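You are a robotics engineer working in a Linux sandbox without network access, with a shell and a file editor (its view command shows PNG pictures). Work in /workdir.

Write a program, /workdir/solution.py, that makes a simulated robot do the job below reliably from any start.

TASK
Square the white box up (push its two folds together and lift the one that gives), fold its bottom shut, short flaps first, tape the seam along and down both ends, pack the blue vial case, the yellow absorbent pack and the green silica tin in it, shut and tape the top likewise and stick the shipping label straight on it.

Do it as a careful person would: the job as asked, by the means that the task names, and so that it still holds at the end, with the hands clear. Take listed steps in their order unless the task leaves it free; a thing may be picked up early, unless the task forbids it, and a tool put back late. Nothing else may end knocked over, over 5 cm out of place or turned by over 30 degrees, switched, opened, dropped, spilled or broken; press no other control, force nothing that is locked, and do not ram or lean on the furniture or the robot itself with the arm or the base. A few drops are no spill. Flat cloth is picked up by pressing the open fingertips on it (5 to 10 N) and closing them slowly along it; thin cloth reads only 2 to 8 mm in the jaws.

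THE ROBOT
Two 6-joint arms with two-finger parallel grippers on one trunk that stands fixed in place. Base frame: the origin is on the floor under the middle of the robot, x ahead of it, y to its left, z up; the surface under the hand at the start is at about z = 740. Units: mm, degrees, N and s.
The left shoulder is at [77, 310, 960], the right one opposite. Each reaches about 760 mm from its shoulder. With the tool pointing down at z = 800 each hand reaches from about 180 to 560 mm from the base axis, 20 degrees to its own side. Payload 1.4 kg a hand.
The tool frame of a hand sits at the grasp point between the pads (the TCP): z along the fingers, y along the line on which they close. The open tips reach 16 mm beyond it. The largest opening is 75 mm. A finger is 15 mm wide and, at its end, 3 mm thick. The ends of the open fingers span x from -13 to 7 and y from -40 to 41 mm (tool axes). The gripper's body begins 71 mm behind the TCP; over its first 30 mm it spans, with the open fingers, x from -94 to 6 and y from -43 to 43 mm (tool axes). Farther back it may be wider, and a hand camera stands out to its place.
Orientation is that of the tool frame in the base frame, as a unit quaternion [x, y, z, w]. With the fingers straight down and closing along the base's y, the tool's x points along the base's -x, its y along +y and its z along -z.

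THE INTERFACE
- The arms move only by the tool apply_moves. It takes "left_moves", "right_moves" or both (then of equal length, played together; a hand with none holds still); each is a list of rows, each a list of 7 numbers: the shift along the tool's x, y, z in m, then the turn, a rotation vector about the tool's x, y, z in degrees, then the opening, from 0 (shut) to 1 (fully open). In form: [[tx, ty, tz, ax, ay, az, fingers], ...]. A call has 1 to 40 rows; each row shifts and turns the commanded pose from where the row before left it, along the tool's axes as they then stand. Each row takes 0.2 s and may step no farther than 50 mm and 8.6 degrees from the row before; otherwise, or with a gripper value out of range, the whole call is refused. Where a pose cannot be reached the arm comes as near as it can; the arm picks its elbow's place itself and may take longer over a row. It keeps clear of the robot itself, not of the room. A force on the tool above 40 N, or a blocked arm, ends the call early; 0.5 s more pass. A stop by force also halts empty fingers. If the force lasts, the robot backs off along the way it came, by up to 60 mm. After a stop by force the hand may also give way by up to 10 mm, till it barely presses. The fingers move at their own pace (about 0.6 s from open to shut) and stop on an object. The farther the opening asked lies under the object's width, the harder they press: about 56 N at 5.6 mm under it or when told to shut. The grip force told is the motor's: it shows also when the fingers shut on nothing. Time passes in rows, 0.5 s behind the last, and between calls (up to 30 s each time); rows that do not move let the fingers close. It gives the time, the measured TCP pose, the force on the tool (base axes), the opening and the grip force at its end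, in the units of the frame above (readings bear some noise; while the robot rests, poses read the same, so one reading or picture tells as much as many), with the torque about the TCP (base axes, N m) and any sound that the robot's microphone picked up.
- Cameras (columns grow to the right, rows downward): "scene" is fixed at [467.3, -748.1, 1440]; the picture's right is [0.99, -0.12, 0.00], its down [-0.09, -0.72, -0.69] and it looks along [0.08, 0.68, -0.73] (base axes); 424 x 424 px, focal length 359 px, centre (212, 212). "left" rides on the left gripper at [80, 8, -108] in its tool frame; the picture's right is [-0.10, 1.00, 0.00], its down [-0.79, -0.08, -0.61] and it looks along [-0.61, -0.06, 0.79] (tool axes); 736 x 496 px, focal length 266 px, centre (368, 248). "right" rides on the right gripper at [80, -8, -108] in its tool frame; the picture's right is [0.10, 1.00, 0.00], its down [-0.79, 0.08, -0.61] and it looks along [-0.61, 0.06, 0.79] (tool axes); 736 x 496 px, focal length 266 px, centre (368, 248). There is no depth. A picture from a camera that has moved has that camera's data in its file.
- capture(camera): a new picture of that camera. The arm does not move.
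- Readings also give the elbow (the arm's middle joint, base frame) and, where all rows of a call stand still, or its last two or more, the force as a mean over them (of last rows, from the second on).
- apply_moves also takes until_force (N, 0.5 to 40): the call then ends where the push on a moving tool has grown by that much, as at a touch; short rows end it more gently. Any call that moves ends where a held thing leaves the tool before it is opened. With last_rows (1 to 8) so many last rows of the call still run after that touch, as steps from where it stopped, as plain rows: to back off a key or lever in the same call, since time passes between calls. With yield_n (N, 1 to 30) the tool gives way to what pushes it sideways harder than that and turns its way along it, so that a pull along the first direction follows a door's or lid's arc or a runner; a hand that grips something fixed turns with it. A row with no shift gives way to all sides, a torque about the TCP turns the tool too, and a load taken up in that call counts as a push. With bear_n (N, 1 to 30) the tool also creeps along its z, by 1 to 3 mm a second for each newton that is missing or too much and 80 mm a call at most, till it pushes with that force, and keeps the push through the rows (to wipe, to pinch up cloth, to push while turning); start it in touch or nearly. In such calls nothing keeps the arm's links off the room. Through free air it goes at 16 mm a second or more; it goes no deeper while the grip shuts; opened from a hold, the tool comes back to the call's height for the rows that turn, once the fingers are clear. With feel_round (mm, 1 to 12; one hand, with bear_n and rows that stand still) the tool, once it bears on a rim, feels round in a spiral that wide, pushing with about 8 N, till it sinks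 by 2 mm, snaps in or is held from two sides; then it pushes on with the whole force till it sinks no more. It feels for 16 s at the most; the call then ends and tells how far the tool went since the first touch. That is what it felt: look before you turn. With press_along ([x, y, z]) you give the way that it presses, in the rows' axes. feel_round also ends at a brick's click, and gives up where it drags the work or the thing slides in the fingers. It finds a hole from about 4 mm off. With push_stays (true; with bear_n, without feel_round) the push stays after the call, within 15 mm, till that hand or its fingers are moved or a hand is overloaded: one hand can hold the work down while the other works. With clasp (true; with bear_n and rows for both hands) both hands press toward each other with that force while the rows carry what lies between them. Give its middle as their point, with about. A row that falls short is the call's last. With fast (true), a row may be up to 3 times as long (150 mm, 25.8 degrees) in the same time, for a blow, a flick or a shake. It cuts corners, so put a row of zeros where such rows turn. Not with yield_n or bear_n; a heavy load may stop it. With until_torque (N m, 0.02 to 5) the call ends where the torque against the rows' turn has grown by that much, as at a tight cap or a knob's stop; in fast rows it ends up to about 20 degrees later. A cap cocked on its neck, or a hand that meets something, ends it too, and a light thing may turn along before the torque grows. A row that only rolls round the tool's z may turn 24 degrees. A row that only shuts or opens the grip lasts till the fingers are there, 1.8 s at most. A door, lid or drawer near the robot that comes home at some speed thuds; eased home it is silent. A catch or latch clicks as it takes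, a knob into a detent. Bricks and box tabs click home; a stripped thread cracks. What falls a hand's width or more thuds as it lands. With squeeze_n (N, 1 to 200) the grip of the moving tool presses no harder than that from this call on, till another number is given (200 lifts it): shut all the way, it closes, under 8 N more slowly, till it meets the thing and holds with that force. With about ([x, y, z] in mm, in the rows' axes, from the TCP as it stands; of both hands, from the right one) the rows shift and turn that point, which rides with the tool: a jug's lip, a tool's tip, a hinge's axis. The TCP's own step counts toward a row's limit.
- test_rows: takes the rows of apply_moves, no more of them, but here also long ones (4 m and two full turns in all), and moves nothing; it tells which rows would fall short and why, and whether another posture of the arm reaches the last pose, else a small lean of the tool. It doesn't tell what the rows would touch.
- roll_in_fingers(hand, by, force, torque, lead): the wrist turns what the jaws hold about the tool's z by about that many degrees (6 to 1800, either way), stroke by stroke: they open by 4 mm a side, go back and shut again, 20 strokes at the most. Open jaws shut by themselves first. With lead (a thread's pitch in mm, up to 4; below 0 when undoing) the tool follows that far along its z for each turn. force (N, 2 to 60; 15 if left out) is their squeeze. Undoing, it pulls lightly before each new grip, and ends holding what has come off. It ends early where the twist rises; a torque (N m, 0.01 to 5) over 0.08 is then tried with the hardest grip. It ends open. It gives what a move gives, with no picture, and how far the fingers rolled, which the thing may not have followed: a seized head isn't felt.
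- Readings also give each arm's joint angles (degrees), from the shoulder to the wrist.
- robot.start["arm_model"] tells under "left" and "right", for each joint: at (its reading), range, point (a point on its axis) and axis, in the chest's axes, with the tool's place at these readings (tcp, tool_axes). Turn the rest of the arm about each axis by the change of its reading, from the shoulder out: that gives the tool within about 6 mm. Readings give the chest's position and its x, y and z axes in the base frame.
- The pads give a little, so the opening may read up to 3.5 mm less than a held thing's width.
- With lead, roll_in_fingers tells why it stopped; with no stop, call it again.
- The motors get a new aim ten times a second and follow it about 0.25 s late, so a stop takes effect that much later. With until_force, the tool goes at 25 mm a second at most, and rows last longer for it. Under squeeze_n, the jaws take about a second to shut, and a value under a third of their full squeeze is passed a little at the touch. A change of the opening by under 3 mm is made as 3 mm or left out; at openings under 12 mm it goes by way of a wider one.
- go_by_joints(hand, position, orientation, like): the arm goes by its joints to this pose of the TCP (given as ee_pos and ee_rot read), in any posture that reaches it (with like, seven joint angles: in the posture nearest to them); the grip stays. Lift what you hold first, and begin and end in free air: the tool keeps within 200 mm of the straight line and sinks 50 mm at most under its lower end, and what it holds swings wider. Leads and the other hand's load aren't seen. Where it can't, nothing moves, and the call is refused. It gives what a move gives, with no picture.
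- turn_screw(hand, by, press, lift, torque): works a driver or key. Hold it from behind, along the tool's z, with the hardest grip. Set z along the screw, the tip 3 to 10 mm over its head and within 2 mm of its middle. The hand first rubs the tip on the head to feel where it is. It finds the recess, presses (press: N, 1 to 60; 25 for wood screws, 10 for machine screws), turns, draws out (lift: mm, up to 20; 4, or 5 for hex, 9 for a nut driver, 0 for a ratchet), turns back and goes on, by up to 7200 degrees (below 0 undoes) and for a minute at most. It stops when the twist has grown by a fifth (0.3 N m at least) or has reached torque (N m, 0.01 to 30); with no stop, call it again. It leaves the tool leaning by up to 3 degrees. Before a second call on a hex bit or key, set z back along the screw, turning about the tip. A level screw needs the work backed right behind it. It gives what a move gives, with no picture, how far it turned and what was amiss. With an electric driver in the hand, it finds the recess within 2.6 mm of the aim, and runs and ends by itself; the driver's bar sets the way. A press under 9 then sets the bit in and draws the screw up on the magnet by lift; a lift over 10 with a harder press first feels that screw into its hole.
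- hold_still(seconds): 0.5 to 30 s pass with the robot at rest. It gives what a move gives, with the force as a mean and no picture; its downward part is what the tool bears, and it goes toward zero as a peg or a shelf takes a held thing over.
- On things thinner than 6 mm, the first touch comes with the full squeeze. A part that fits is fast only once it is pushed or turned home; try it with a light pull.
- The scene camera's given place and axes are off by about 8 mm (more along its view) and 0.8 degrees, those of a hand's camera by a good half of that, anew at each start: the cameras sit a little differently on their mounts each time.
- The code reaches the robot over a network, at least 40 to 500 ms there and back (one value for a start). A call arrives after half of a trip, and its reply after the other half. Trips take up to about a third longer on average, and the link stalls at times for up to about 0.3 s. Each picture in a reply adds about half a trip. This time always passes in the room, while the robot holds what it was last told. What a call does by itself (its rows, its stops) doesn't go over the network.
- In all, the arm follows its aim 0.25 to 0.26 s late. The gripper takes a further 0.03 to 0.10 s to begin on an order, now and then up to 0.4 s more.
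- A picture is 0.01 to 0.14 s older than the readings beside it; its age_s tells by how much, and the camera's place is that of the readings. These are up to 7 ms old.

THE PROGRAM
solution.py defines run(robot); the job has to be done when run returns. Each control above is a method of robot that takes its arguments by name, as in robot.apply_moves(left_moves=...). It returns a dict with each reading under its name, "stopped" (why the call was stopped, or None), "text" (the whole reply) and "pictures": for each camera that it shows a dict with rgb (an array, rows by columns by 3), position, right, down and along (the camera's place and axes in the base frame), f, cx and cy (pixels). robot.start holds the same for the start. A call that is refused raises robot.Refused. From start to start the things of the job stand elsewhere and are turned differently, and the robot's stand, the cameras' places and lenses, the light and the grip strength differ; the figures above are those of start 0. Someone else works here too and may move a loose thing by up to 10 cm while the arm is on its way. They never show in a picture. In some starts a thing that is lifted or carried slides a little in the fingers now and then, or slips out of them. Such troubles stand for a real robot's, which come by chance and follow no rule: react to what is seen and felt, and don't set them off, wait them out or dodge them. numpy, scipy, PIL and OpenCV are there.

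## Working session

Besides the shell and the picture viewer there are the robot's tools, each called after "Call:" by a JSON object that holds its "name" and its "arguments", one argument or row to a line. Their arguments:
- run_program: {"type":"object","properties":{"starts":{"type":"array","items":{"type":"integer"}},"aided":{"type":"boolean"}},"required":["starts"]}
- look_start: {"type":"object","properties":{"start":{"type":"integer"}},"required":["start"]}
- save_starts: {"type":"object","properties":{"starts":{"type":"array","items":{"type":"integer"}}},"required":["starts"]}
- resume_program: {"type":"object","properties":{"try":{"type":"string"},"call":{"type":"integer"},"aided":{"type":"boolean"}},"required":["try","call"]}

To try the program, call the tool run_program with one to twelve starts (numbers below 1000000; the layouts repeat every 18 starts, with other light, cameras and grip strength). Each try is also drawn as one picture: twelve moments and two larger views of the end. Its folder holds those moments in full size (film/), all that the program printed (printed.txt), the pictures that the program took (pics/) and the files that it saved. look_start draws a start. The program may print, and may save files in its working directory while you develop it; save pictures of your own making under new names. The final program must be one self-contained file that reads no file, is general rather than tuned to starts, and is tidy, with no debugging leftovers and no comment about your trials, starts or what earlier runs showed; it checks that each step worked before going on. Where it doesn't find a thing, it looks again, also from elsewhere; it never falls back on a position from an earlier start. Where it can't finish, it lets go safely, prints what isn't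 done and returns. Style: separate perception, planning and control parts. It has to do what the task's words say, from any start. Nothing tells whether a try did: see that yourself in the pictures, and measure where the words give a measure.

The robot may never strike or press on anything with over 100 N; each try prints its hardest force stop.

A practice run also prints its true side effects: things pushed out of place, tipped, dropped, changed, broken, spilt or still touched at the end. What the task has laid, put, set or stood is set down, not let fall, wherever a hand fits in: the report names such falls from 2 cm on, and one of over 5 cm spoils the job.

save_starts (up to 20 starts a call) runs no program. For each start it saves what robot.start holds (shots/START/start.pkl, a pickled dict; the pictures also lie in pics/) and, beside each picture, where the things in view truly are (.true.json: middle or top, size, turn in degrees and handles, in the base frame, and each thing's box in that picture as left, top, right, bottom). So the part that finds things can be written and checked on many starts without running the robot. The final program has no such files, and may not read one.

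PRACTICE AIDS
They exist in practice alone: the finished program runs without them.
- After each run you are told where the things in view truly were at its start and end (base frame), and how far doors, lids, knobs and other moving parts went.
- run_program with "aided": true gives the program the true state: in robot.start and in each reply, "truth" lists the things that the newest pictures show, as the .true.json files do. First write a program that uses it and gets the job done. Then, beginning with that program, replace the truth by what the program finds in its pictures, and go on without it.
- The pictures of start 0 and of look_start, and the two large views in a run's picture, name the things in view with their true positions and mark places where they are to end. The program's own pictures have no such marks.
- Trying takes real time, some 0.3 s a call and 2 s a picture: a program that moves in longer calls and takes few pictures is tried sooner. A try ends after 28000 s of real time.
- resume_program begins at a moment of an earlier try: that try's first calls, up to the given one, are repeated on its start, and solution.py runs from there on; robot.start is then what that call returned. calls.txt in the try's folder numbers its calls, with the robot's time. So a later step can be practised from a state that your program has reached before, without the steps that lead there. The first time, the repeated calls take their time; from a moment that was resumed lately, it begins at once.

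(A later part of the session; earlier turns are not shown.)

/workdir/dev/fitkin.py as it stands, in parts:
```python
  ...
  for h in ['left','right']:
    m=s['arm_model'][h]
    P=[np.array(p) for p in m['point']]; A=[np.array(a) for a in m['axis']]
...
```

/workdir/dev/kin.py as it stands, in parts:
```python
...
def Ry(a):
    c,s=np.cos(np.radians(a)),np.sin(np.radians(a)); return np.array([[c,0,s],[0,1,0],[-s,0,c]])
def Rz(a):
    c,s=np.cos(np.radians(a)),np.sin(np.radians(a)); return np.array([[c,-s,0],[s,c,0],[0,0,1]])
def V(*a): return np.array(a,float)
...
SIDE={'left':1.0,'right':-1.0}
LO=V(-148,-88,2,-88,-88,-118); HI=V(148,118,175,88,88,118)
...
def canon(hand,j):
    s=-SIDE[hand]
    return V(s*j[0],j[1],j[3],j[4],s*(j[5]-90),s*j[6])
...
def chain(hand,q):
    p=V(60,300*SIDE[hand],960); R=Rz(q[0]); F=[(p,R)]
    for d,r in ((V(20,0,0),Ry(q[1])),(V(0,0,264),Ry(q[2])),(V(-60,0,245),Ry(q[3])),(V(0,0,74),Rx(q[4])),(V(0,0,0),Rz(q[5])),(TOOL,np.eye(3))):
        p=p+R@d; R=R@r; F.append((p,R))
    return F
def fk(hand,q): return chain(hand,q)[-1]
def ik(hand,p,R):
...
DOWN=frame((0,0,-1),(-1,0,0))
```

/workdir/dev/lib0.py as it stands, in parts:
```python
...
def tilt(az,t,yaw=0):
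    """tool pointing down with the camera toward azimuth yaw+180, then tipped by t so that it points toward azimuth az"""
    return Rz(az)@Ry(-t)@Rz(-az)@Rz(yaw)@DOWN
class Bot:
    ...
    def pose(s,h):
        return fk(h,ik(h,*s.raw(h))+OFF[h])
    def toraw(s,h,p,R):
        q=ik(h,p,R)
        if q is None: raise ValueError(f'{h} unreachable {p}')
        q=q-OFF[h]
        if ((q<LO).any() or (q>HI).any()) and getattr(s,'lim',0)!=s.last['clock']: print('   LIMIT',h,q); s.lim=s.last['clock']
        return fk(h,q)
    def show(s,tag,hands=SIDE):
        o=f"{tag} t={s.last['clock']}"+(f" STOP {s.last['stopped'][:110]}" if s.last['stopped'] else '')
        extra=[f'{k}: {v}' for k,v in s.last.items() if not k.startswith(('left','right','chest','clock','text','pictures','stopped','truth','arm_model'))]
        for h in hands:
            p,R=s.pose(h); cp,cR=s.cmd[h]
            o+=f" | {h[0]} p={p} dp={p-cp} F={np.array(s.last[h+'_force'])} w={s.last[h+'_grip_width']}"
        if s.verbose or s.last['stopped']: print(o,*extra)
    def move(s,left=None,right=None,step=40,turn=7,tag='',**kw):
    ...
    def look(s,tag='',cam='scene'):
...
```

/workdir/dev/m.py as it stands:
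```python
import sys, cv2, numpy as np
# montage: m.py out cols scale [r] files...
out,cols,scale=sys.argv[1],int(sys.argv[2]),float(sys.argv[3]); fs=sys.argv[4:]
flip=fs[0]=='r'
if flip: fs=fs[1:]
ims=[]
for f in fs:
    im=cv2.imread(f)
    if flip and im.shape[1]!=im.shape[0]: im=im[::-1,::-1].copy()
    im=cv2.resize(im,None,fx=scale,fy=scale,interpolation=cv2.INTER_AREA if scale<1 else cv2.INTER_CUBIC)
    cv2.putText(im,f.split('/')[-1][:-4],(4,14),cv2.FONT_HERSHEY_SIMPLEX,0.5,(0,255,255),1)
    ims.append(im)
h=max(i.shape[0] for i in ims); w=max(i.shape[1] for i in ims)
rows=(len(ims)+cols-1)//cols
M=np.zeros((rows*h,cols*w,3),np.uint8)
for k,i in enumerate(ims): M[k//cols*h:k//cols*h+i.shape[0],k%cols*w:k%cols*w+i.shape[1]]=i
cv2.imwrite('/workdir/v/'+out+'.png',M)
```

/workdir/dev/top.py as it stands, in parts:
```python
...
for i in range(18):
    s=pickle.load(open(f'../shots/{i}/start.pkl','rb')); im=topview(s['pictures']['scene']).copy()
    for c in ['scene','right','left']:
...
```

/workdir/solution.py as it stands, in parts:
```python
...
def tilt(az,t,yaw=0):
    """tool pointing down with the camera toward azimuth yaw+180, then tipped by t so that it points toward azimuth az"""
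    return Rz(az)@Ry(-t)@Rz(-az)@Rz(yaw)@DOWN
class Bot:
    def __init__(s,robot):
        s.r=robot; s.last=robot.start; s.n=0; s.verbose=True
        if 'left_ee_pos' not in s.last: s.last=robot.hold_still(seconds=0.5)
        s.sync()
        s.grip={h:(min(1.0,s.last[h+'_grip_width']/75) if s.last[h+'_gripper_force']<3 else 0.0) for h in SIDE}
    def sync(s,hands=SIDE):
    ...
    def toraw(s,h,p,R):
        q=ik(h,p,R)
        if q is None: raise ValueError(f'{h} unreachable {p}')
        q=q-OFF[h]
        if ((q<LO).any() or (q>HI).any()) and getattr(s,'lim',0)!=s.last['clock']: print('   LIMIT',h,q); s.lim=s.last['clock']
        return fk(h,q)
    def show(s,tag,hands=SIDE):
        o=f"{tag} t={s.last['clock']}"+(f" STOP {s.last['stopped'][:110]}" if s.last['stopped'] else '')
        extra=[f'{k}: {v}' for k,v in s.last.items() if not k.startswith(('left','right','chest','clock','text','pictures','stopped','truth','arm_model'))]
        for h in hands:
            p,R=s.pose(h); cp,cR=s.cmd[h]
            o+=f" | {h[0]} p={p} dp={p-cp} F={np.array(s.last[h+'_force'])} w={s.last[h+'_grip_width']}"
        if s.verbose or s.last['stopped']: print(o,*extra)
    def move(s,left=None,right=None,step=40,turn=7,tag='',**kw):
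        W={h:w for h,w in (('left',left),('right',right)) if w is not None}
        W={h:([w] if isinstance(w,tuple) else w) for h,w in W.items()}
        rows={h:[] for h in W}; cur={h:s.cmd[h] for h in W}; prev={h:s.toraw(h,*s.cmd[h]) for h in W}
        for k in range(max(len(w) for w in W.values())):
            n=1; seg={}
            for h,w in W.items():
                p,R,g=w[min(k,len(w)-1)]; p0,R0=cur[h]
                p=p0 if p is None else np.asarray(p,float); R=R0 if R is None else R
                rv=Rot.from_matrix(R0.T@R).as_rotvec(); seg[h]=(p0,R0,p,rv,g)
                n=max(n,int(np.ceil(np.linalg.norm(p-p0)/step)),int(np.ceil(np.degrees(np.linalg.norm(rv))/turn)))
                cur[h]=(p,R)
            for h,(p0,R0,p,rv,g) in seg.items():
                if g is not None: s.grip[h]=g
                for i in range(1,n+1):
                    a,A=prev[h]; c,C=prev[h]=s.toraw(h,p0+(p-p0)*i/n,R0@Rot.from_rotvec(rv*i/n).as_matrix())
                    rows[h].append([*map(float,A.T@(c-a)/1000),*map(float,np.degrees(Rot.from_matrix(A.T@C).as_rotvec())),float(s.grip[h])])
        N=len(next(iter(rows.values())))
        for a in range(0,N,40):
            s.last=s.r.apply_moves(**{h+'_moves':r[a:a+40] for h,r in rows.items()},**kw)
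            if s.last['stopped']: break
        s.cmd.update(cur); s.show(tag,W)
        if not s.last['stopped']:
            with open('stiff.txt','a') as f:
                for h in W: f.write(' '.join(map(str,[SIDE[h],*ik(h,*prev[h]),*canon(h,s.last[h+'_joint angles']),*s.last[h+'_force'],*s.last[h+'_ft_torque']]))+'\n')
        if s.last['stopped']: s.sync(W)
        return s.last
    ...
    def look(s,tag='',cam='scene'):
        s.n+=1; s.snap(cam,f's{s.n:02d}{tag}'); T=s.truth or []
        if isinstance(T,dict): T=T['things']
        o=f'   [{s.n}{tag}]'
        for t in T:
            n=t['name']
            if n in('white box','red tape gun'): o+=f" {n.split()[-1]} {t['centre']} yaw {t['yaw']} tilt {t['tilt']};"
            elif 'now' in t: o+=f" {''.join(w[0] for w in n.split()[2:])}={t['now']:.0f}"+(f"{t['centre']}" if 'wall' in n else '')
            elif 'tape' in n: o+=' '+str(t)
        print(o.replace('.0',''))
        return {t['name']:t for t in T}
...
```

```bash
cd /workdir; R=$(dev/last); head -16 $R/printed.txt | cut -c1-220; python3 dev/m.py a 4 0.9 $R/s0[1-8].png
```

```text
over t=1.8 | r p=[493.3 -99.8 850. ] dp=[-1.7  0.2  0. ] F=[-4.3 -1.   0.5] w=0.0
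over t=2.9 | r p=[ 495.  -100.3  781.9] dp=[ 0.  -0.3  1.9] F=[-1.6 -0.5  1.6] w=0.0
press t=4.3 | r p=[ 494.4 -100.6  765.1] dp=[-0.6 -0.6  7.1] F=[-1.5  0.5 11.5] w=0.0
drag t=6.6 | r p=[ 503.1 -129.1  765.1] dp=[ 8.1 15.9  7.1] F=[2.7 4.1 6.1] w=0.0
up t=7.9 | r p=[ 494.4 -135.4  848.6] dp=[-0.6 -0.4 -1.4] F=[-0.7 -0.4 -1.7] w=0.0
up t=9.7 | r p=[ 496.  -336.7  851. ] dp=[ 1.  -1.7  1. ] F=[-0.2 -0.3  0.2] w=0.0
   [1] box [503, -51, 742] yaw -90 tilt 0; gun [529, -446, 769] yaw 10 tilt 0; bw=178[503, -201, 751] bbf=0 btf=0 lbf=0 fbf=0 ftf=0 lw=2[503, -16, 748] ltf=0
over t=11.8 | l p=[503.4  75.3 875.5] dp=[0.4 2.3 1.5] F=[-7.7  2.4 -1.1] w=0.0 | r p=[ 503.3 -337.4  844.7] dp=[ 0.3 -1.4  0.7] F=[-4.2  2.  -0.7] w=0.0
near t=13.1 | l p=[503.7  74.5 776.8] dp=[0.7 1.5 2.8] F=[ 1.9 -0.7  0.2] w=0.0 | r p=[ 504.3 -335.1  776.7] dp=[ 1.3 -2.1  2.7] F=[0.  0.1 1.6] w=0.0
down t=14.6 | l p=[503.5  74.1 761.7] dp=[0.5 1.1 1.7] F=[-0.2 -0.2  0.1] w=0.0 | r p=[ 503.7 -334.7  762. ] dp=[ 0.7 -1.7  2. ] F=[-2.   0.1  0.9] w=0.0
down t=15.4 | l p=[503.4  74.1 757.6] dp=[0.4 1.1 1.6] F=[-0.9 -0.3  1. ] w=0.0 | r p=[ 503.2 -334.8  757.8] dp=[ 0.2 -1.8  1.8] F=[-0.4 -0.1  0.4] w=0.0
down t=16.3 | l p=[503.3  74.4 753.8] dp=[0.3 1.4 1.8] F=[-2.7  1.2  3.2] w=0.0 | r p=[ 502.8 -333.6  754.9] dp=[-0.2 -0.6  2.9] F=[-1.8  0.   3.3] w=0.0
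down t=17.2 | l p=[502.7  73.5 753.3] dp=[-0.3  0.5  5.3] F=[-1.7  1.9  6.1] w=0.0 | r p=[ 502.3 -331.3  753. ] dp=[-0.7  1.7  5. ] F=[-1.1  0.   3.8] w=0.0
in t=18.6 | l p=[502.8  65.3 754.1] dp=[-0.2  2.3  1.1] F=[-4.8  2.3  2.1] w=0.0 | r p=[ 502.4 -321.6  753.5] dp=[-0.6 -0.6 -0.5] F=[ 2.9 -2.  -1.9] w=0.0
in t=19.9 | l p=[502.3  60.7 754.1] dp=[-0.7  7.7  1.1] F=[-6.5  6.4  4.6] w=0.0 | r p=[ 503.1 -316.8  753.2] dp=[ 0.1 -5.8 -0.8] F=[ 3.5 -4.6  0.7] w=0.0
in t=21.2 | l p=[501.6  58.6 753.8] dp=[-1.4 15.6  0.8] F=[-1.2 10.2  8.2] w=0.0 | r p=[ 503.3 -314.7  752.8] dp=[  0.3 -13.7  -1.2] F=[  2.2 -10.3   2.8] w=0.0
```

View /workdir/v/a.png

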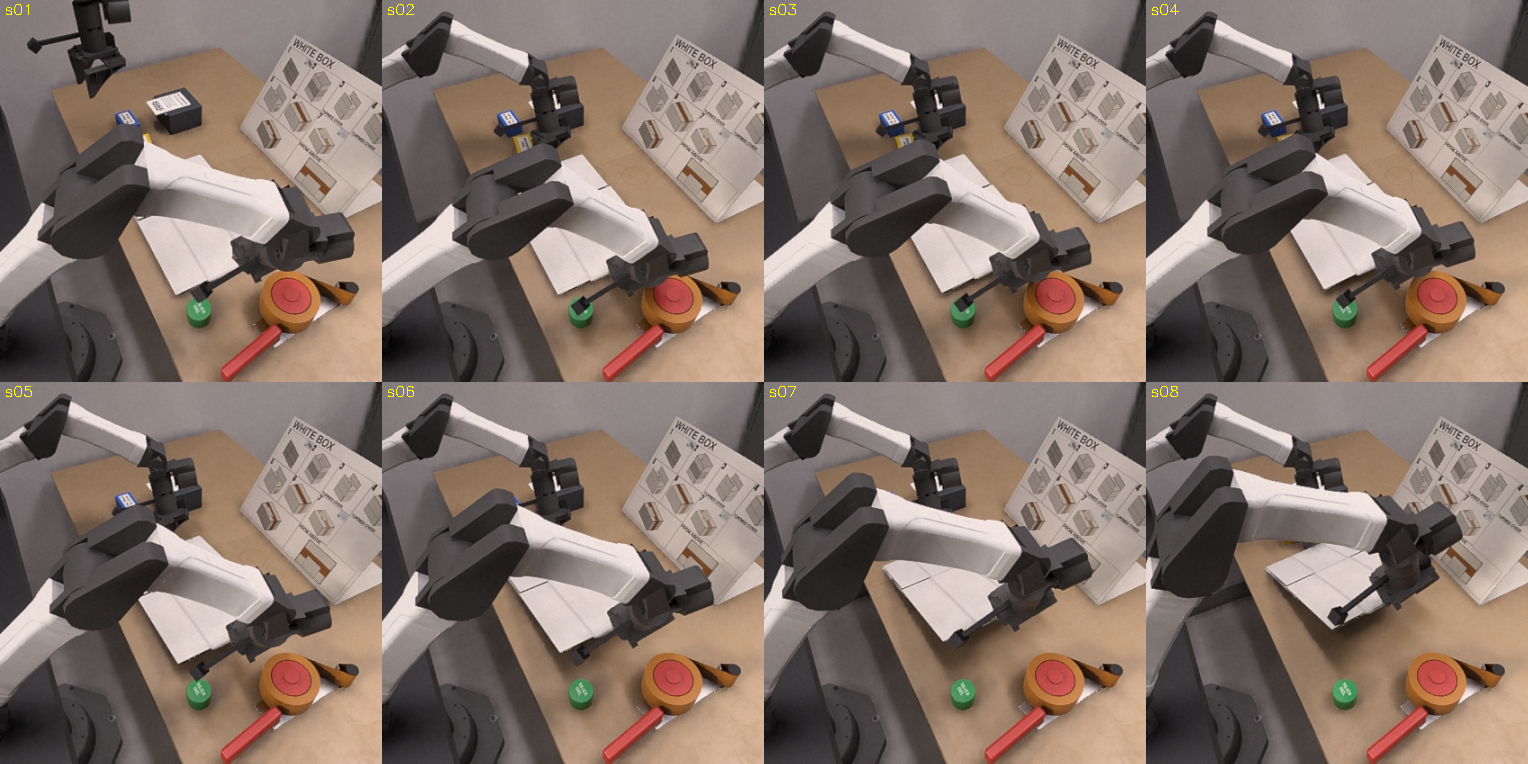

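```bash
cd /workdir/dev && cat > e1.py <<'EOF'
def run(robot):
    b=Bot(robot)
    RL=tilt(-90,25,0); RR=tilt(70,37,0)
    for dz in (4,6,8):
        T=b.look(); y=T['white box back wall']['centre'][1]+150; x=T['white box back wall']['centre'][0]
        L=V(x,y+110,754); Rr=V(x,y-260,754+dz)
        b.verbose=False
        b.move(left=(L+V(0,14,20),RL,0),right=(Rr+V(0,-22,20),RR,0),tag='near')
        b.move(left=(L+V(0,14,-2),RL,0),right=(Rr+V(0,-20,-1),RR,0),step=8,tag='down')
        b.verbose=True
        for d in (25,45,65):
            b.move(left=(L+V(0,14-d,-4),RL,0),right=(Rr+V(0,-20+d,0),RR,0),step=5,tag='in')
        b.look()
        for z in (10,20):
            b.move(right=(Rr+V(0,-20+d,z),RR,0),step=3,tag='up')
            b.look()
        b.verbose=False
        b.move(left=(L+V(0,14,0),RL,0),right=(Rr+V(0,-20,0),RR,0),step=8,tag='back')
EOF
./mk e1.py; cat $(./last)/calls.txt | head -9
```

```text
1 1.8 s apply_moves
2 2.9 s apply_moves
3 4.3 s apply_moves
4 6.6 s apply_moves
5 7.9 s apply_moves
6 9.7 s apply_moves
7 9.9 s capture
8 11.8 s apply_moves
9 13.1 s apply_moves
```

Call:
{"name": "resume_program", "arguments": {
  "try": "runs/008_start4",
  "call": 9,
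  "aided": true
}}

```text
start 4: the program ran to its end; ended at 53 s after 36 calls; force stops 0; side effects: parcel pads is still touched; picture: runs/009_start4/film.png
truly, at the start (base frame, mm): white box middle [495.0, -25.0, 742.0], turned -90.0 degrees; blue vial case middle [490.0, 277.0, 759.0], turned 91.0 degrees; white box inside top [450.0, -25.0, 818.0], turned -90.0 degrees; yellow absorbent pack middle [490.0, 149.0, 755.0], turned -100.0 degrees; green silica tin middle [400.0, -365.0, 758.0], turned -90.0 degrees; shipping label middle [615.0, 240.0, 815.0], turned -90.0 degrees; white box back bottom flap middle [406.0, -175.0, 751.0], turned to 0.0 degrees (shut 90.0, open 0.0); white box right bottom flap middle [410.0, -210.0, 744.0], turned to -0.0 degrees (shut 90.0, open 0.0); white box front bottom flap middle [406.0, -25.0, 742.0], turned to 0.0 degrees (shut 90.0, open 0.0); white box left bottom flap middle [410.0, 10.0, 748.0], turned to 0.0 degrees (shut 90.0, open 0.0); white box back wall middle [495.0, -175.0, 751.0], turned to 178.0 degrees (shut 90.0, open 0.0); white box left wall middle [495.0, 10.0, 748.0], turned to 2.0 degrees (shut 90.0, open 0.0); white box right wall middle [495.0, -210.0, 744.0], turned to 2.0 degrees (shut 90.0, open 0.0); label feeder middle [641.0, 240.0, 777.0], turned -90.0 degrees; white box left top flap middle [580.0, 10.0, 748.0], turned to 0.0 degrees (shut 90.0, open 0.0); white box back top flap middle [584.0, -175.0, 751.0], turned to 0.0 degrees (shut 90.0, open 0.0)
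truly, at the end (base frame, mm): white box middle [504.0, -38.0, 742.0], turned -90.0 degrees; blue vial case middle [490.0, 277.0, 759.0], turned 91.0 degrees; white box inside top [459.0, -38.0, 818.0], turned -90.0 degrees; yellow absorbent pack middle [490.0, 149.0, 755.0], turned -100.0 degrees; green silica tin middle [400.0, -365.0, 758.0], turned -90.0 degrees; shipping label middle [615.0, 240.0, 815.0], turned -90.0 degrees; white box left wall middle [504.0, -2.0, 748.0], turned to 2.0 degrees (shut 90.0, open 0.0); white box right wall middle [505.0, -223.0, 744.0], turned to 2.0 degrees (shut 90.0, open 0.0); white box left top flap middle [589.0, -2.0, 748.0], turned to 0.0 degrees (shut 90.0, open 0.0); white box left bottom flap middle [419.0, -3.0, 748.0], turned to 0.0 degrees (shut 90.0, open 0.0); white box right bottom flap middle [421.0, -223.0, 744.0], turned to -0.1 degrees (shut 90.0, open 0.0); white box back wall middle [505.0, -187.0, 751.0], turned to 178.0 degrees (shut 90.0, open 0.0); red tape gun middle [529.0, -446.0, 769.0], turned 10.0 degrees; white box front top flap middle [593.0, -37.0, 742.0], turned to 0.0 degrees (shut 90.0, open 0.0); white box front bottom flap middle [415.0, -38.0, 742.0], turned to 0.0 degrees (shut 90.0, open 0.0); white box back bottom flap middle [416.0, -188.0, 751.0], turned to 0.1 degrees (shut 90.0, open 0.0)
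truly, parts that move: white box back bottom flap turns from 90 (shut) to 0 (open) degrees: 0 at the start, 0 to 0.1 on the way, 0.1 at the end; white box right bottom flap turns from 90 (shut) to 0 (open) degrees: -0 at the start, -0.1 to -0 on the way, -0.1 at the end; white box front bottom flap turns from 90 (shut) to 0 (open) degrees: 0 at the start, 0 to 0.1 on the way, 0 at the end; white box left bottom flap turns from 90 (shut) to 0 (open) degrees: 0 at the start, 0 to 0 on the way, 0 at the end; white box back wall turns from 90 (shut) to 0 (open) degrees: 178 at the start, 178 to 178 on the way, 178 at the end; white box left wall turns from 90 (shut) to 0 (open) degrees: 2 at the start, 2 to 2 on the way, 2 at the end; white box right wall turns from 90 (shut) to 0 (open) degrees: 2 at the start, 2 to 2 on the way, 2 at the end; white box left top flap turns from 90 (shut) to 0 (open) degrees: 0 at the start, 0 to 0 on the way, 0 at the end
lt 0; lbf=0 rbf=-0 bw=178[504, -191, 751] ftf=-0 fbf=0 bbf=0 btf=0
in t=30.8 | l p=[501.5  72.  752.8] dp=[-2.5 14.   2.8] F=[-1.8 11.3 13.6] w=0.0 | r p=[ 503.5 -303.1  754.9] dp=[-0.5 -7.1 -5.1] F=[ 3.4 -6.4  0.3] w=0.0
in t=32.3 | l p=[500.6  68.4 752.5] dp=[-3.4 30.4  2.5] F=[-1.8 19.6 18. ] w=0.0 | r p=[ 504.8 -298.3  752.6] dp=[  0.8 -22.3  -7.4] F=[  2.1 -15.4   5.3] w=0.0
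in t=33.7 | l p=[500.   65.6 752. ] dp=[-4.  47.6  2. ] F=[ 0.4 24.1 24.3] w=0.0 | r p=[ 504.5 -294.1  751.6] dp=[  0.5 -38.1  -8.4] F=[ -2.  -23.4  15.1] w=0.0
   [6] box [504, -37, 742] yaw -90 tilt 0; lw=2[504, -2, 748] ltf=0 rbf=-0 bw=178[505, -187, 751] lbf=0 bbf=0 ftf=0 gun [529, -446, 769] yaw 10 tilt 0; fbf=0 btf=0
up t=35.5 | r p=[ 505.  -294.9  753.8] dp=[  1.  -38.9 -16.2] F=[ -2.  -18.9   2.2] w=0.0
   [7] box [504, -37, 742] yaw -90 tilt 0; lw=2[504, -2, 748] ltf=0 bw=178[505, -187, 751] lbf=0 bbf=0 ftf=0 gun [529, -446, 769] yaw 10 tilt 0; fbf=0 btf=0
up t=37.2 | r p=[ 509.8 -295.1  760.3] dp=[  5.8 -39.1 -19.7] F=[  2.2 -16.   -1.9] w=0.0
   [8] box [506, -37, 744] yaw -89 tilt 1; lw=2[505, -2, 750] ltf=0 bw=178[509, -187, 755] lbf=0 gun [529, -446, 769] yaw 10 tilt 0; bbf=0 ftf=0 fbf=0 btf=0
   [9] box [504, -37, 742] yaw -90 tilt 0; lw=2[504, -2, 748] ltf=0 lbf=0 rbf=-0 gun [529, -446, 769] yaw 10 tilt 0; bw=178[505, -187, 751] ftf=0 fbf=0 bbf=0 btf=0
in t=44.1 | l p=[502.3  72.6 752.9] dp=[-2.7 10.6  2.9] F=[-1.   9.9 12.8] w=0.0 | r p=[ 504.6 -302.3  756.1] dp=[ -0.4 -10.3  -5.9] F=[ 2.3 -7.6  1.4] w=0.0
in t=45.6 | l p=[501.5  68.8 752.6] dp=[-3.5 26.8  2.6] F=[-2.  17.9 18.1] w=0.0 | r p=[ 506.1 -297.7  752.8] dp=[  1.1 -25.7  -9.2] F=[  0.3 -16.7   7.2] w=0.0
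in t=47.1 | l p=[500.8  65.9 752.3] dp=[-4.2 43.9  2.3] F=[-0.1 22.6 21.9] w=0.0 | r p=[ 505.7 -293.7  751.8] dp=[  0.7 -41.7 -10.2] F=[ -1.8 -23.5  15.6] w=0.0
   [10] box [504, -37, 742] yaw -89 tilt 0; lw=2[504, -2, 748] ltf=0 bw=178[506, -187, 751] lbf=0 bbf=0 ftf=0 gun [529, -446, 769] yaw 10 tilt 0; fbf=0 btf=0
up t=48.8 | r p=[ 506.5 -294.3  753.6] dp=[  1.5 -42.3 -18.4] F=[ -0.2 -20.1   1.7] w=0.0
   [11] box [504, -37, 742] yaw -89 tilt 0; lw=2[504, -2, 748] ltf=0 bw=178[506, -187, 751] lbf=0 bbf=0 ftf=0 gun [529, -446, 769] yaw 10 tilt 0; fbf=0 btf=0
up t=50.5 | r p=[ 511.  -294.5  760.7] dp=[  6.  -42.5 -21.3] F=[  0.8 -17.9  -1.1] w=0.0
   [12] box [506, -37, 744] yaw -89 tilt 1; lw=2[505, -2, 750] ltf=0 bw=178[510, -187, 755] lbf=0 gun [529, -446, 769] yaw 10 tilt 0; ftf=0 bbf=0 fbf=0 btf=0
```

```bash
cd /workdir/dev && cat >> kin.py <<'EOF'
def jac(hand,q,point=None):
    F=chain(hand,q); pt=F[-1][0] if point is None else point
    A=np.array([F[j][1][:,a] for j,a in enumerate((2,1,1,1,0,2))])
    return np.vstack([np.cross(A,(pt-np.array([f[0] for f in F[:6]]))/1000).T,A.T])
EOF
cat > stiff.py <<'EOF'
import glob,sys
from kin import *
np.set_printoptions(precision=2,suppress=True,linewidth=200)
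D=np.loadtxt('../runs/008_start4/stiff.txt')
E=[];T=[]
for d in D:
    h='left' if d[0]>0 else 'right'
    tau=jac(h,d[7:13]).T@d[13:19]; e=np.radians(d[7:13]-d[1:7]); E.append(e);T.append(tau)
    print(h[0],np.degrees(e),tau)
E=np.array(E);T=np.array(T)
for j in range(6):
    for s in (1,-1):
        m=D[:,0]==s; k=np.polyfit(E[m,j],T[m,j],1); print(j,s,k,np.std(np.polyval(k,E[m,j])-T[m,j]))
EOF
python3 stiff.py | tail -42
```

```text
r [ 0.15 -0.01 -0.08  0.45  0.25  0.43] [ 0.33  0.3   1.24  1.08 -0.05  0.08]
r [ 0.05 -0.17 -0.26  0.48  0.25  0.43] [ 0.08 -0.39  0.22  0.39  0.01  0.01]
r [-0.05 -0.86 -0.26  1.37  0.25  0.43] [ 0.48 -5.   -2.5  -0.11 -0.17  0.08]
r [ 0.3  -0.52 -0.23 -2.34 -3.15  1.17] [ 1.35 -3.52 -3.07 -1.24 -0.62  0.18]
r [-0.1   0.09  0.24 -0.21 -0.26 -0.16] [-0.06  0.79  0.68  0.21 -0.01  0.01]
r [-0.05 -0.15 -0.12 -0.12  0.43  0.18] [-0.17 -0.06  0.    0.04  0.12  0.03]
l [ 0.14 -0.97  1.38 -0.85 -0.42  0.31] [-0.71  1.15  2.01  1.77  0.01  0.15]
r [-0.01 -0.33  0.22 -0.25  0.42  0.08] [0.7  0.79 1.42 0.95 0.01 0.08]
l [ 0.04 -0.81  0.75 -0.38 -0.42  0.21] [ 0.13 -0.4  -0.59 -0.39 -0.04 -0.05]
r [-0.06 -0.28 -0.35  0.23  0.41 -0.26] [ 0.04 -0.64 -0.28  0.08 -0.11  0.05]
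l [ 0.04 -0.7   0.69 -0.33 -0.42  0.11] [-0.14 -0.03  0.01  0.02  0.04  0.  ]
r [-0.06 -0.32 -0.17  0.18  0.41 -0.26] [-0.01  0.02  0.49  0.46 -0.02  0.03]
l [ 0.04 -0.62  0.68 -0.3  -0.42  0.11] [-0.34 -0.27  0.05  0.23  0.14 -0.05]
r [-0.06 -0.41  0.08  0.13  0.41 -0.26] [-0.05 -0.08  0.06  0.1   0.03  0.01]
l [ 0.04 -0.65  0.58 -0.28 -0.42  0.11] [-0.08 -0.97  0.12  0.63  0.16  0.02]
r [-0.06 -0.4   0.04  0.36  0.11 -0.26] [-0.07 -1.13 -0.14  0.37 -0.13  0.03]
l [-0.06 -0.89  0.61  0.13 -0.22  0.11] [ 0.44 -2.46 -0.75  0.5   0.23 -0.  ]
r [ 0.04 -0.51 -0.08  0.88 -0.59 -0.26] [-0.04 -1.57 -0.56  0.14 -0.17 -0.04]
l [-0.   -0.64  0.61 -0.05 -0.77  0.35] [-0.14  0.09  1.15  1.22  0.07  0.08]
r [-0.07  0.11 -0.02  0.17 -0.08 -0.33] [-0.8   0.11 -0.78 -0.77  0.34 -0.14]
l [ 0.34 -0.73  0.8   0.6  -1.41  0.88] [ 1.29 -0.57  1.38  1.84 -0.14  0.18]
r [-0.37 -0.16  0.17 -0.36  0.83 -0.71] [-1.94 -1.22 -1.7  -0.97  0.45 -0.19]
l [ 0.68 -1.33  1.5   1.24 -2.74  1.59] [ 4.2  -2.98 -0.51  1.12 -0.79  0.32]
r [-0.77 -0.19 -0.54  0.66  2.71 -1.41] [-4.46 -2.09 -2.12 -0.93  1.16 -0.37]
r [-0.44  0.17 -0.31 -1.07  3.41 -1.49] [-2.41  0.58 -0.12 -0.42  0.96 -0.27]
r [-0.55  0.12 -0.19 -1.39  3.39 -1.55] [-3.15  0.06 -0.91 -0.91  1.08 -0.34]
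r [-0.67  0.01 -0.21 -1.64  4.2  -1.87] [-3.89 -0.35 -1.71 -1.44  1.33 -0.41]
r [-1.    0.08 -0.49 -2.11  6.61 -3.01] [-5.44 -0.21 -0.6  -0.49  1.83 -0.55]
r [-1.6  -0.21 -0.49 -2.66 10.57 -4.53] [-8.08 -1.55 -1.1  -0.25  2.59 -0.79]
r [-2.5  -0.33 -1.17 -3.46 18.82 -7.33] [-13.55  -3.99  -3.23  -1.     4.55  -1.29]
0 1 [331.57  -0.29] 0.6060618358604841
0 -1 [309.12   0.06] 0.3566749020852092
1 1 [178.11   1.82] 1.008862020577588
1 -1 [249.6   -0.02] 1.083140812020696
2 1 [35.97 -0.21] 0.8935386366207595
2 -1 [139.32  -0.21] 1.023649126936985
3 1 [19.63  0.78] 0.6999386960355279
3 -1 [17.09 -0.07] 0.5759926703249875
4 1 [20.74  0.26] 0.08658848725830746
4 -1 [14.16  0.05] 0.19453344991029445
5 1 [12.87 -0.02] 0.04821633827058244
5 -1 [10.3 -0. ] 0.05728668481950123
```

```bash
cd /workdir/dev && cat > e1.py <<'EOF'
def run(robot):
    b=Bot(robot)
    b.verbose=False
    for h,p,Rs in (('right',V(400,-450,0),[tilt(-20,45,-20),tilt(-20,5,-20)]),('left',V(420,420,0),[tilt(20,45,20),tilt(20,5,20)])):
      for R in Rs:
        if h=='right': p=V(350,-520,0)
        w=b.toraw(h,p+V(0,0,900),R)
        b.last=robot.go_by_joints(hand=h,position=list(map(float,w[0])),orientation=list(map(float,Rot.from_matrix(w[1]).as_quat())))
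        b.cmd[h]=(p+V(0,0,900),R); b.show('joints'); print(b.last['text'][:80],b.pose(h)[0]-b.cmd[h][0])
        b.move(**{h:(p+V(0,0,775),R,0)})
        for z in (760,752,746,740,734,728,734,740,746,760):
            b.move(**{h:(p+V(0,0,z),R,0)},step=4)
            if b.last['stopped']: break
        b.move(**{h:(p+V(0,0,900),R,0)})
EOF
./mk e1.py; sed -i "s#'../runs/008_start4/stiff.txt'#sys.argv[1]#" stiff.py
```

```text
(no output)
```

Call:
{"name": "run_program", "arguments": {
  "starts": [4]
}}

```text
start 4: the program ran to its end; ended at 44 s after 34 calls; force stops 3, the hardest at 44 N; side effects: none; picture: runs/010_start4/film.png
truly, at the start (base frame, mm): white box middle [495.0, -25.0, 742.0], turned -90.0 degrees; blue vial case middle [490.0, 277.0, 759.0], turned 91.0 degrees; white box inside top [450.0, -25.0, 818.0], turned -90.0 degrees; yellow absorbent pack middle [490.0, 149.0, 755.0], turned -100.0 degrees; green silica tin middle [400.0, -365.0, 758.0], turned -90.0 degrees; shipping label middle [615.0, 240.0, 815.0], turned -90.0 degrees; white box back bottom flap middle [406.0, -175.0, 751.0], turned to 0.0 degrees (shut 90.0, open 0.0); white box right bottom flap middle [410.0, -210.0, 744.0], turned to -0.0 degrees (shut 90.0, open 0.0); white box front bottom flap middle [406.0, -25.0, 742.0], turned to 0.0 degrees (shut 90.0, open 0.0); white box left bottom flap middle [410.0, 10.0, 748.0], turned to 0.0 degrees (shut 90.0, open 0.0); white box back wall middle [495.0, -175.0, 751.0], turned to 178.0 degrees (shut 90.0, open 0.0); white box left wall middle [495.0, 10.0, 748.0], turned to 2.0 degrees (shut 90.0, open 0.0); white box right wall middle [495.0, -210.0, 744.0], turned to 2.0 degrees (shut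 90.0, open 0.0); label feeder middle [641.0, 240.0, 777.0], turned -90.0 degrees; white box left top flap middle [580.0, 10.0, 748.0], turned to 0.0 degrees (shut 90.0, open 0.0); white box back top flap middle [584.0, -175.0, 751.0], turned to 0.0 degrees (shut 90.0, open 0.0)
truly, at the end (base frame, mm): white box middle [495.0, -25.0, 742.0], turned -90.0 degrees; blue vial case middle [490.0, 277.0, 759.0], turned 91.0 degrees; white box inside top [450.0, -25.0, 818.0], turned -90.0 degrees; yellow absorbent pack middle [490.0, 149.0, 755.0], turned -100.0 degrees; green silica tin middle [400.0, -365.0, 758.0], turned -90.0 degrees; shipping label middle [615.0, 240.0, 815.0], turned -90.0 degrees; red tape gun middle [529.0, -446.0, 769.0], turned 10.0 degrees; label feeder middle [641.0, 240.0, 777.0], turned -90.0 degrees; white box right bottom flap middle [410.0, -210.0, 744.0], turned to -0.0 degrees (shut 90.0, open 0.0); white box right wall middle [495.0, -210.0, 744.0], turned to 2.0 degrees (shut 90.0, open 0.0); white box back bottom flap middle [406.0, -175.0, 751.0], turned to 0.0 degrees (shut 90.0, open 0.0); white box back wall middle [495.0, -175.0, 751.0], turned to 178.0 degrees (shut 90.0, open 0.0); white box right top flap middle [580.0, -210.0, 744.0], turned to -0.0 degrees (shut 90.0, open 0.0); white box left bottom flap middle [410.0, 10.0, 748.0], turned to 0.0 degrees (shut 90.0, open 0.0); white box left wall middle [495.0, 10.0, 748.0], turned to 2.0 degrees (shut 90.0, open 0.0); white box back top flap middle [584.0, -175.0, 751.0], turned to 0.0 degrees (shut 90.0, open 0.0)
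truly, parts that move: white box back bottom flap turns from 90 (shut) to 0 (open) degrees: 0 at the start, 0 to 0 on the way, 0 at the end; white box right bottom flap turns from 90 (shut) to 0 (open) degrees: -0 at the start, -0 to -0 on the way, -0 at the end; white box front bottom flap turns from 90 (shut) to 0 (open) degrees: 0 at the start, 0 to 0 on the way, 0 at the end; white box left bottom flap turns from 90 (shut) to 0 (open) degrees: 0 at the start, 0 to 0 on the way, 0 at the end; white box back wall turns from 90 (shut) to 0 (open) degrees: 178 at the start, 178 to 178 on the way, 178 at the end; white box left wall turns from 90 (shut) to 0 (open) degrees: 2 at the start, 2 to 2 on the way, 2 at the end; white box right wall turns from 90 (shut) to 0 (open) degrees: 2 at the start, 2 to 2 on the way, 2 at the end; white box left top flap turns from 90 (shut) to 0 (open) degrees: 0 at the start, 0 to 0 on the way, 0 at the end
clock: 1.6
left_ee_pos: [380.9, 211.2, 955.7]
left_ee_rot: [0.003, 1.0, 0.002, 0 [-0.7 -0.1 -0.5]
 t=7.2 STOP stopped in row 2 (right hand): the force on the tool passed its limit at 42 N (the readings are from after the | r p=[ 350.3 -517.6  751.8] dp=[0.3 2.4 5.8] F=[-4.7  1.7  6.8] w=0.0 stops so far: 1, the hardest at 42 N
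clock: 10.2
left_ee_pos: [380.9, 211.3, 955.7]
left_ee_rot: [0.003, 1.0, 0.002,  [0.6 0.4 0.2]
 t=18.7 STOP stopped in row 2 (right hand): the force on the tool passed its limit at 44 N (the readings are from after the | r p=[ 348.7 -520.1  753.8] dp=[-1.3 -0.1 25.8] F=[ 0.6  0.9 15.7] w=0.0 stops so far: 2, the hardest at 44 N
clock: 21.6
left_ee_pos: [420.1, 421.7, 902.3]
left_ee_rot: [-0.127, 0.911, 0.08 [-0.3 -0.6 -0.8]
 t=27.1 STOP stopped in row 2 (left hand): the force on the tool passed its limit at 43 N (the readings are from after the  | l p=[419.1 421.1 752.5] dp=[-0.9  1.1  6.5] F=[-4.1 -1.4  6.9] w=0.0 stops so far: 3, the hardest at 44 N
clock: 30.0
left_ee_pos: [421.9, 423.2, 901.6]
left_ee_rot: [-0.135, 0.989, 0.01 [0.1 0.5 0.5]
```

```bash
cd /workdir/dev; python3 stiff.py $(./last)/stiff.txt
```

```text
r [ 0.17 -0.4   0.01  0.57 -0.08 -0.28] [-0.03 -0.87 -0.7  -0.34 -0.05 -0.05]
r [ 0.17 -0.36 -0.07  0.61 -0.08 -0.18] [ 0.24 -0.6  -0.42 -0.19 -0.21  0.05]
r [ 0.07 -0.22 -0.07  0.67 -0.08 -0.18] [-0.14 -1.26  0.17 -0.04 -0.09 -0.01]
r [ 0.37  0.25  0.32 -0.39  0.42  0.42] [-0.21  0.59  0.26 -0.03  0.15 -0.07]
r [ 0.02 -0.31  0.23 -0.19 -0.22 -0.05] [-0.17 -0.49 -0.25  0.09  0.04 -0.  ]
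r [ 0.02 -0.2   0.17 -0.15 -0.22 -0.15] [-0.4  -0.51 -0.3   0.03  0.18 -0.08]
r [-0.08 -0.51  0.2   0.23 -0.12 -0.15] [-0.19 -1.71 -0.28  0.6   0.13  0.03]
r [ 0.02 -1.16  0.04  1.15 -0.12 -0.15] [ 0.31 -5.6  -2.06  1.   -0.03  0.07]
r [ 0.02 -1.53 -0.5   2.66  0.08 -0.05] [ 0.25 -9.59 -4.2   1.17  0.14  0.07]
r [-0.08 -1.72 -0.6   3.85  0.08 -0.05] [  0.09 -10.63  -4.98   1.06   0.23   0.03]
r [-0.08  0.74  1.08 -0.79 -0.02 -0.15] [ 0.33  0.68  0.21 -0.31 -0.17  0.1 ]
l [ 0.03 -0.07 -0.15  0.43 -0.07 -0.01] [-0.11 -0.49 -0.37 -0.18  0.02  0.03]
l [ 0.13 -0.19 -0.1   0.7  -0.07 -0.01] [-0.03 -0.15  0.19  0.09 -0.03  0.01]
l [ 0.03 -0.38 -0.07  0.66 -0.07 -0.01] [ 0.26 -1.47  0.23 -0.07 -0.15  0.02]
l [-0.07 -0.12  0.27 -0.13 -0.27 -0.21] [-0.07  0.53  0.56  0.2   0.05 -0.07]
l [-0.05 -0.22 -0.05 -0.   -0.17 -0.09] [ 0.32 -0.55 -0.14  0.2  -0.16  0.06]
l [-0.05 -0.22  0.09 -0.05 -0.17 -0.09] [-0.34 -0.43 -0.25  0.02  0.1  -0.03]
l [-0.05 -0.37  0.02  0.18 -0.17 -0.09] [ 0.03 -1.51 -0.68  0.17 -0.02 -0.04]
l [ 0.05 -0.98 -0.04  1.06 -0.17 -0.09] [ 0.12 -5.12 -2.34  0.49 -0.04 -0.02]
l [-0.05 -1.51 -0.48  2.22 -0.17 -0.09] [ 0.23 -9.01 -4.1   0.86 -0.19  0.04]
l [ 0.05 -1.76 -0.59  3.47 -0.17 -0.09] [  0.29 -10.94  -5.11   0.96  -0.25   0.08]
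l [ 0.15 -2.02 -0.96  4.71 -0.17  0.01] [  0.19 -13.56  -6.15   1.37  -0.19   0.07]
l [ 0.05 -1.66 -0.69  3.67 -0.17 -0.09] [  0.27 -11.01  -5.42   0.79  -0.13  -0.06]
l [ 0.05 -1.21 -0.78  2.72 -0.17 -0.09] [ 0.13 -9.58 -5.27  0.19 -0.12  0.04]
l [ 0.05 -0.88 -0.24  1.26 -0.17 -0.09] [ 0.32 -5.72 -3.09  0.17 -0.18  0.04]
l [-0.05  0.08  0.19 -0.25 -0.07 -0.09] [-0.33  0.13 -0.41 -0.43  0.14 -0.03]
l [ 0.15  0.17 -0.05 -0.09 -0.17 -0.19] [-0.43  0.37  0.26 -0.02  0.18 -0.04]
0 1 [5.69 0.05] 0.24108503890015068
0 -1 [-23.56   0.03] 0.23098003148612298
1 1 [386.45   0.51] 0.8163925167276689
1 -1 [294.5   -0.19] 1.3894088872004406
2 1 [357.16  -0.6 ] 0.900734413688301
2 -1 [178.48  -1.37] 1.1438851521853752
3 1 [14.84 -0.03] 0.22933580296406486
3 -1 [18.32  0.04] 0.34637274250809974
4 1 [15.1  -0.02] 0.12546279238415292
4 -1 [12.98  0.04] 0.13640767032400508
5 1 [24.61  0.04] 0.039298460203999325
5 -1 [-6.  0.] 0.054846470348704685
```

```bash
cd /workdir/dev && cat > lib0.py <<'EOF'
import pickle, cv2
np.set_printoptions(precision=1,suppress=True,linewidth=200)
OFF={'left':V(0.4,0.68,-0.7,1.25,0.5,-4.24),'right':V(0.3,-0.23,0.88,-1.73,0.71,2.89)}
KP=V(320,320,320,15,14.5,11)
Z3=np.zeros(3); Z6=np.zeros(6)
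def tilt(az,t,yaw=0):
    """tool pointing down with the camera toward azimuth yaw+180, then tipped by t so that it points toward azimuth az"""
    return Rz(az)@Ry(-t)@Rz(-az)@Rz(yaw)@DOWN
def wrench(F,r=Z3):
    F=np.asarray(F,float); return np.r_[F,np.cross(np.asarray(r)/1000,F)]
class Bot:
    def __init__(s,robot):
        s.r=robot; s.last=robot.start; s.n=0; s.verbose=True; s.cmd={}; s.aim={}; s.load={}
        if 'left_ee_pos' not in s.last: s.last=robot.hold_still(seconds=0.5)
        s.sync()
        s.grip={h:(min(1.0,s.last[h+'_grip_width']/75) if s.last[h+'_gripper_force']<3 else 0.0) for h in SIDE}
    def sync(s,hands=SIDE):
        for h in hands: s.cmd[h]=s.pose(h); s.aim[h]=s.raw(h); s.load[h]=Z6
    def raw(s,h):
        return np.array(s.last[h+'_ee_pos'],float),Rot.from_quat(s.last[h+'_ee_rot']).as_matrix()
    def q(s,h): return ik(h,*s.raw(h))+OFF[h]
    def pose(s,h): return fk(h,s.q(h))
    def felt(s,h):
        e=np.radians(ik(h,*s.aim[h])-ik(h,*s.raw(h))); W=V(1/1.2,1/1.2,1/1.2,1/.1,1/.1,1/.08)
        J=jac(h,s.q(h),s.pose(h)[0]+s.pose(h)[1]@V(0,0,14))[:3]
        return np.linalg.lstsq(J.T*W[:,None],KP*e*W,rcond=None)[0]
    def toraw(s,h,p,R,w=Z6):
        q=ik(h,p,R)
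        if q is None: raise ValueError(f'{h} unreachable {p}')
        q=q-OFF[h]+np.degrees(jac(h,q).T@w/KP)
        if ((q<LO).any() or (q>HI).any()) and getattr(s,'lim',0)!=s.last['clock']: print('   LIMIT',h,q); s.lim=s.last['clock']
        return fk(h,q)
    def show(s,tag,hands=SIDE):
        o=f"{tag} t={s.last['clock']}"+(f" STOP {s.last['stopped'][:110]}" if s.last['stopped'] else '')
        extra=[f'{k}: {v}' for k,v in s.last.items() if not k.startswith(('left','right','chest','clock','text','pictures','stopped','truth','arm_model'))]
        for h in hands:
            p,R=s.pose(h); cp,cR=s.cmd[h]
            o+=f" | {h[0]} p={p} dp={p-cp} push={s.felt(h)} w={s.last[h+'_grip_width']}"
        if s.verbose or s.last['stopped']: print(o.replace('  ',' ').replace('[ ','['),*extra)
    def move(s,left=None,right=None,step=40,turn=7,tag='',**kw):
        W={h:w for h,w in (('left',left),('right',right)) if w is not None}
        W={h:([w] if isinstance(w,tuple) else w) for h,w in W.items()}
        rows={h:[] for h in W}; cur={h:s.cmd[h] for h in W}; prev={h:s.aim[h] for h in W}
        for k in range(max(len(w) for w in W.values())):
            n=1; seg={}
            for h,w in W.items():
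                p,R,g,*f=w[min(k,len(w)-1)]; p0,R0=cur[h]
                p=p0 if p is None else np.asarray(p,float); R=R0 if R is None else R
                f=Z6 if not f else (wrench(f[0],R@V(0,0,14)) if len(f[0])==3 else f[0])
                rv=Rot.from_matrix(R0.T@R).as_rotvec(); seg[h]=(p0,R0,p,rv,g,s.load[h],f)
                n=max(n,int(np.ceil(np.linalg.norm(p-p0)/step)),int(np.ceil(np.degrees(np.linalg.norm(rv))/turn)),int(np.ceil(np.linalg.norm((f-s.load[h])[:3])/3)))
                cur[h]=(p,R); s.load[h]=f
            for h,(p0,R0,p,rv,g,f0,f) in seg.items():
                if g is not None: s.grip[h]=g
                for i in range(1,n+1):
                    a,A=prev[h]; c,C=prev[h]=s.toraw(h,p0+(p-p0)*i/n,R0@Rot.from_rotvec(rv*i/n).as_matrix(),f0+(f-f0)*i/n)
                    rows[h].append([*map(float,A.T@(c-a)/1000),*map(float,np.degrees(Rot.from_matrix(A.T@C).as_rotvec())),float(s.grip[h])])
        N=len(next(iter(rows.values())))
        for a in range(0,N,40):
            s.last=s.r.apply_moves(**{h+'_moves':r[a:a+40] for h,r in rows.items()},**kw)
            if s.last['stopped']: break
        s.cmd.update(cur); s.aim.update(prev); s.show(tag,W)
        if s.last['stopped']: s.sync(W)
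        return s.last
    def goq(s,**tg):
        Q={h:(ik(h,*s.cmd[h]),ik(h,t[0],t[1]) if len(t)==3 else t[0],t[-1]) for h,t in tg.items()}
        n=int(max(np.abs(b-a).max() for a,b,g in Q.values())/5)+1
        return s.move(**{h:[(*fk(h,a+(b-a)*(i+1)/n),g) for i in range(n)] for h,(a,b,g) in Q.items()},tag='goq')
    def save(s,name='state'):
        pickle.dump((s.cmd,s.aim,s.load,s.grip),open(name+'.st','wb')); print('SAVED',name,s.last['clock'])
    def snap(s,cam,name=None):
        o=s.r.capture(camera=cam); p=o['pictures'][cam]; s.truth=o.get('truth')
        if name:
            p['q']={h:canon(h,s.last[h+'_joint angles']) for h in SIDE}; p['truth']=s.truth
            pickle.dump(p,open(name+'.pkl','wb')); cv2.imwrite(name+'.png',p['rgb'][:,:,::-1])
        return p
    def look(s,tag='',cam='scene'):
        s.n+=1; s.snap(cam,f's{s.n:02d}{tag}'); T=s.truth or []
        if isinstance(T,dict): T=T['things']
        o=[]
        for t in T:
            n=t['name']
            if n in('white box','red tape gun'): o.append(f"{n.split()[-1]} {t['centre']} yaw {t['yaw']} tilt {t['tilt']};")
            elif 'now' in t and ('wall' in n or abs(t['now'])>=1): o.append(f"{''.join(w[0] for w in n.split()[2:])}={t['now']:.0f}"+(f"{t['centre']}" if 'back wall' in n else ''))
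            elif 'tape' in n: o.append(str(t))
        print(f'   [{s.n}{tag}]',' '.join(sorted(o)).replace('.0',''))
        return {t['name']:t for t in T}
EOF
cat > e1.py <<'EOF'
def run(robot):
    b=Bot(robot)
    RL=tilt(-90,25,0); RR=tilt(70,37,0)
    for dz,F in ((5,20),(5,32)):
        T=b.look(); y=T['white box back wall']['centre'][1]+150; x=T['white box back wall']['centre'][0]
        L=V(x,y+110,754); Rr=V(x,y-260,754+dz)
        b.verbose=False
        b.move(left=(L+V(0,14,20),RL,0),right=(Rr+V(0,-22,20),RR,0),tag='near')
        b.move(left=(L+V(0,14,-1),RL,0),right=(Rr+V(0,-20,0),RR,0),step=4,tag='down')
        b.verbose=True
        b.move(left=(L+V(0,7,-1),RL,0),right=(Rr+V(0,-12,0),RR,0),step=3,tag='in')
        for f in (5,F/2,F):
            b.move(left=(None,None,0,V(0,-f,-1)),right=(None,None,0,V(0,f,0)),tag='push')
        b.look()
        for z in (5,12,20,35):
            b.move(right=(Rr+V(0,-12,z),RR,0,V(0,F,F*z/370)),step=3,tag='up')
            b.look()
        b.verbose=False
        b.move(right=(Rr+V(0,-12,0),RR,0,V(0,F,0)),step=5,tag='up')
        b.move(left=(L+V(0,14,0),RL,0),right=(Rr+V(0,-20,0),RR,0),step=8,tag='back')
EOF
./mk e1.py
```

```text
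(no output)
```

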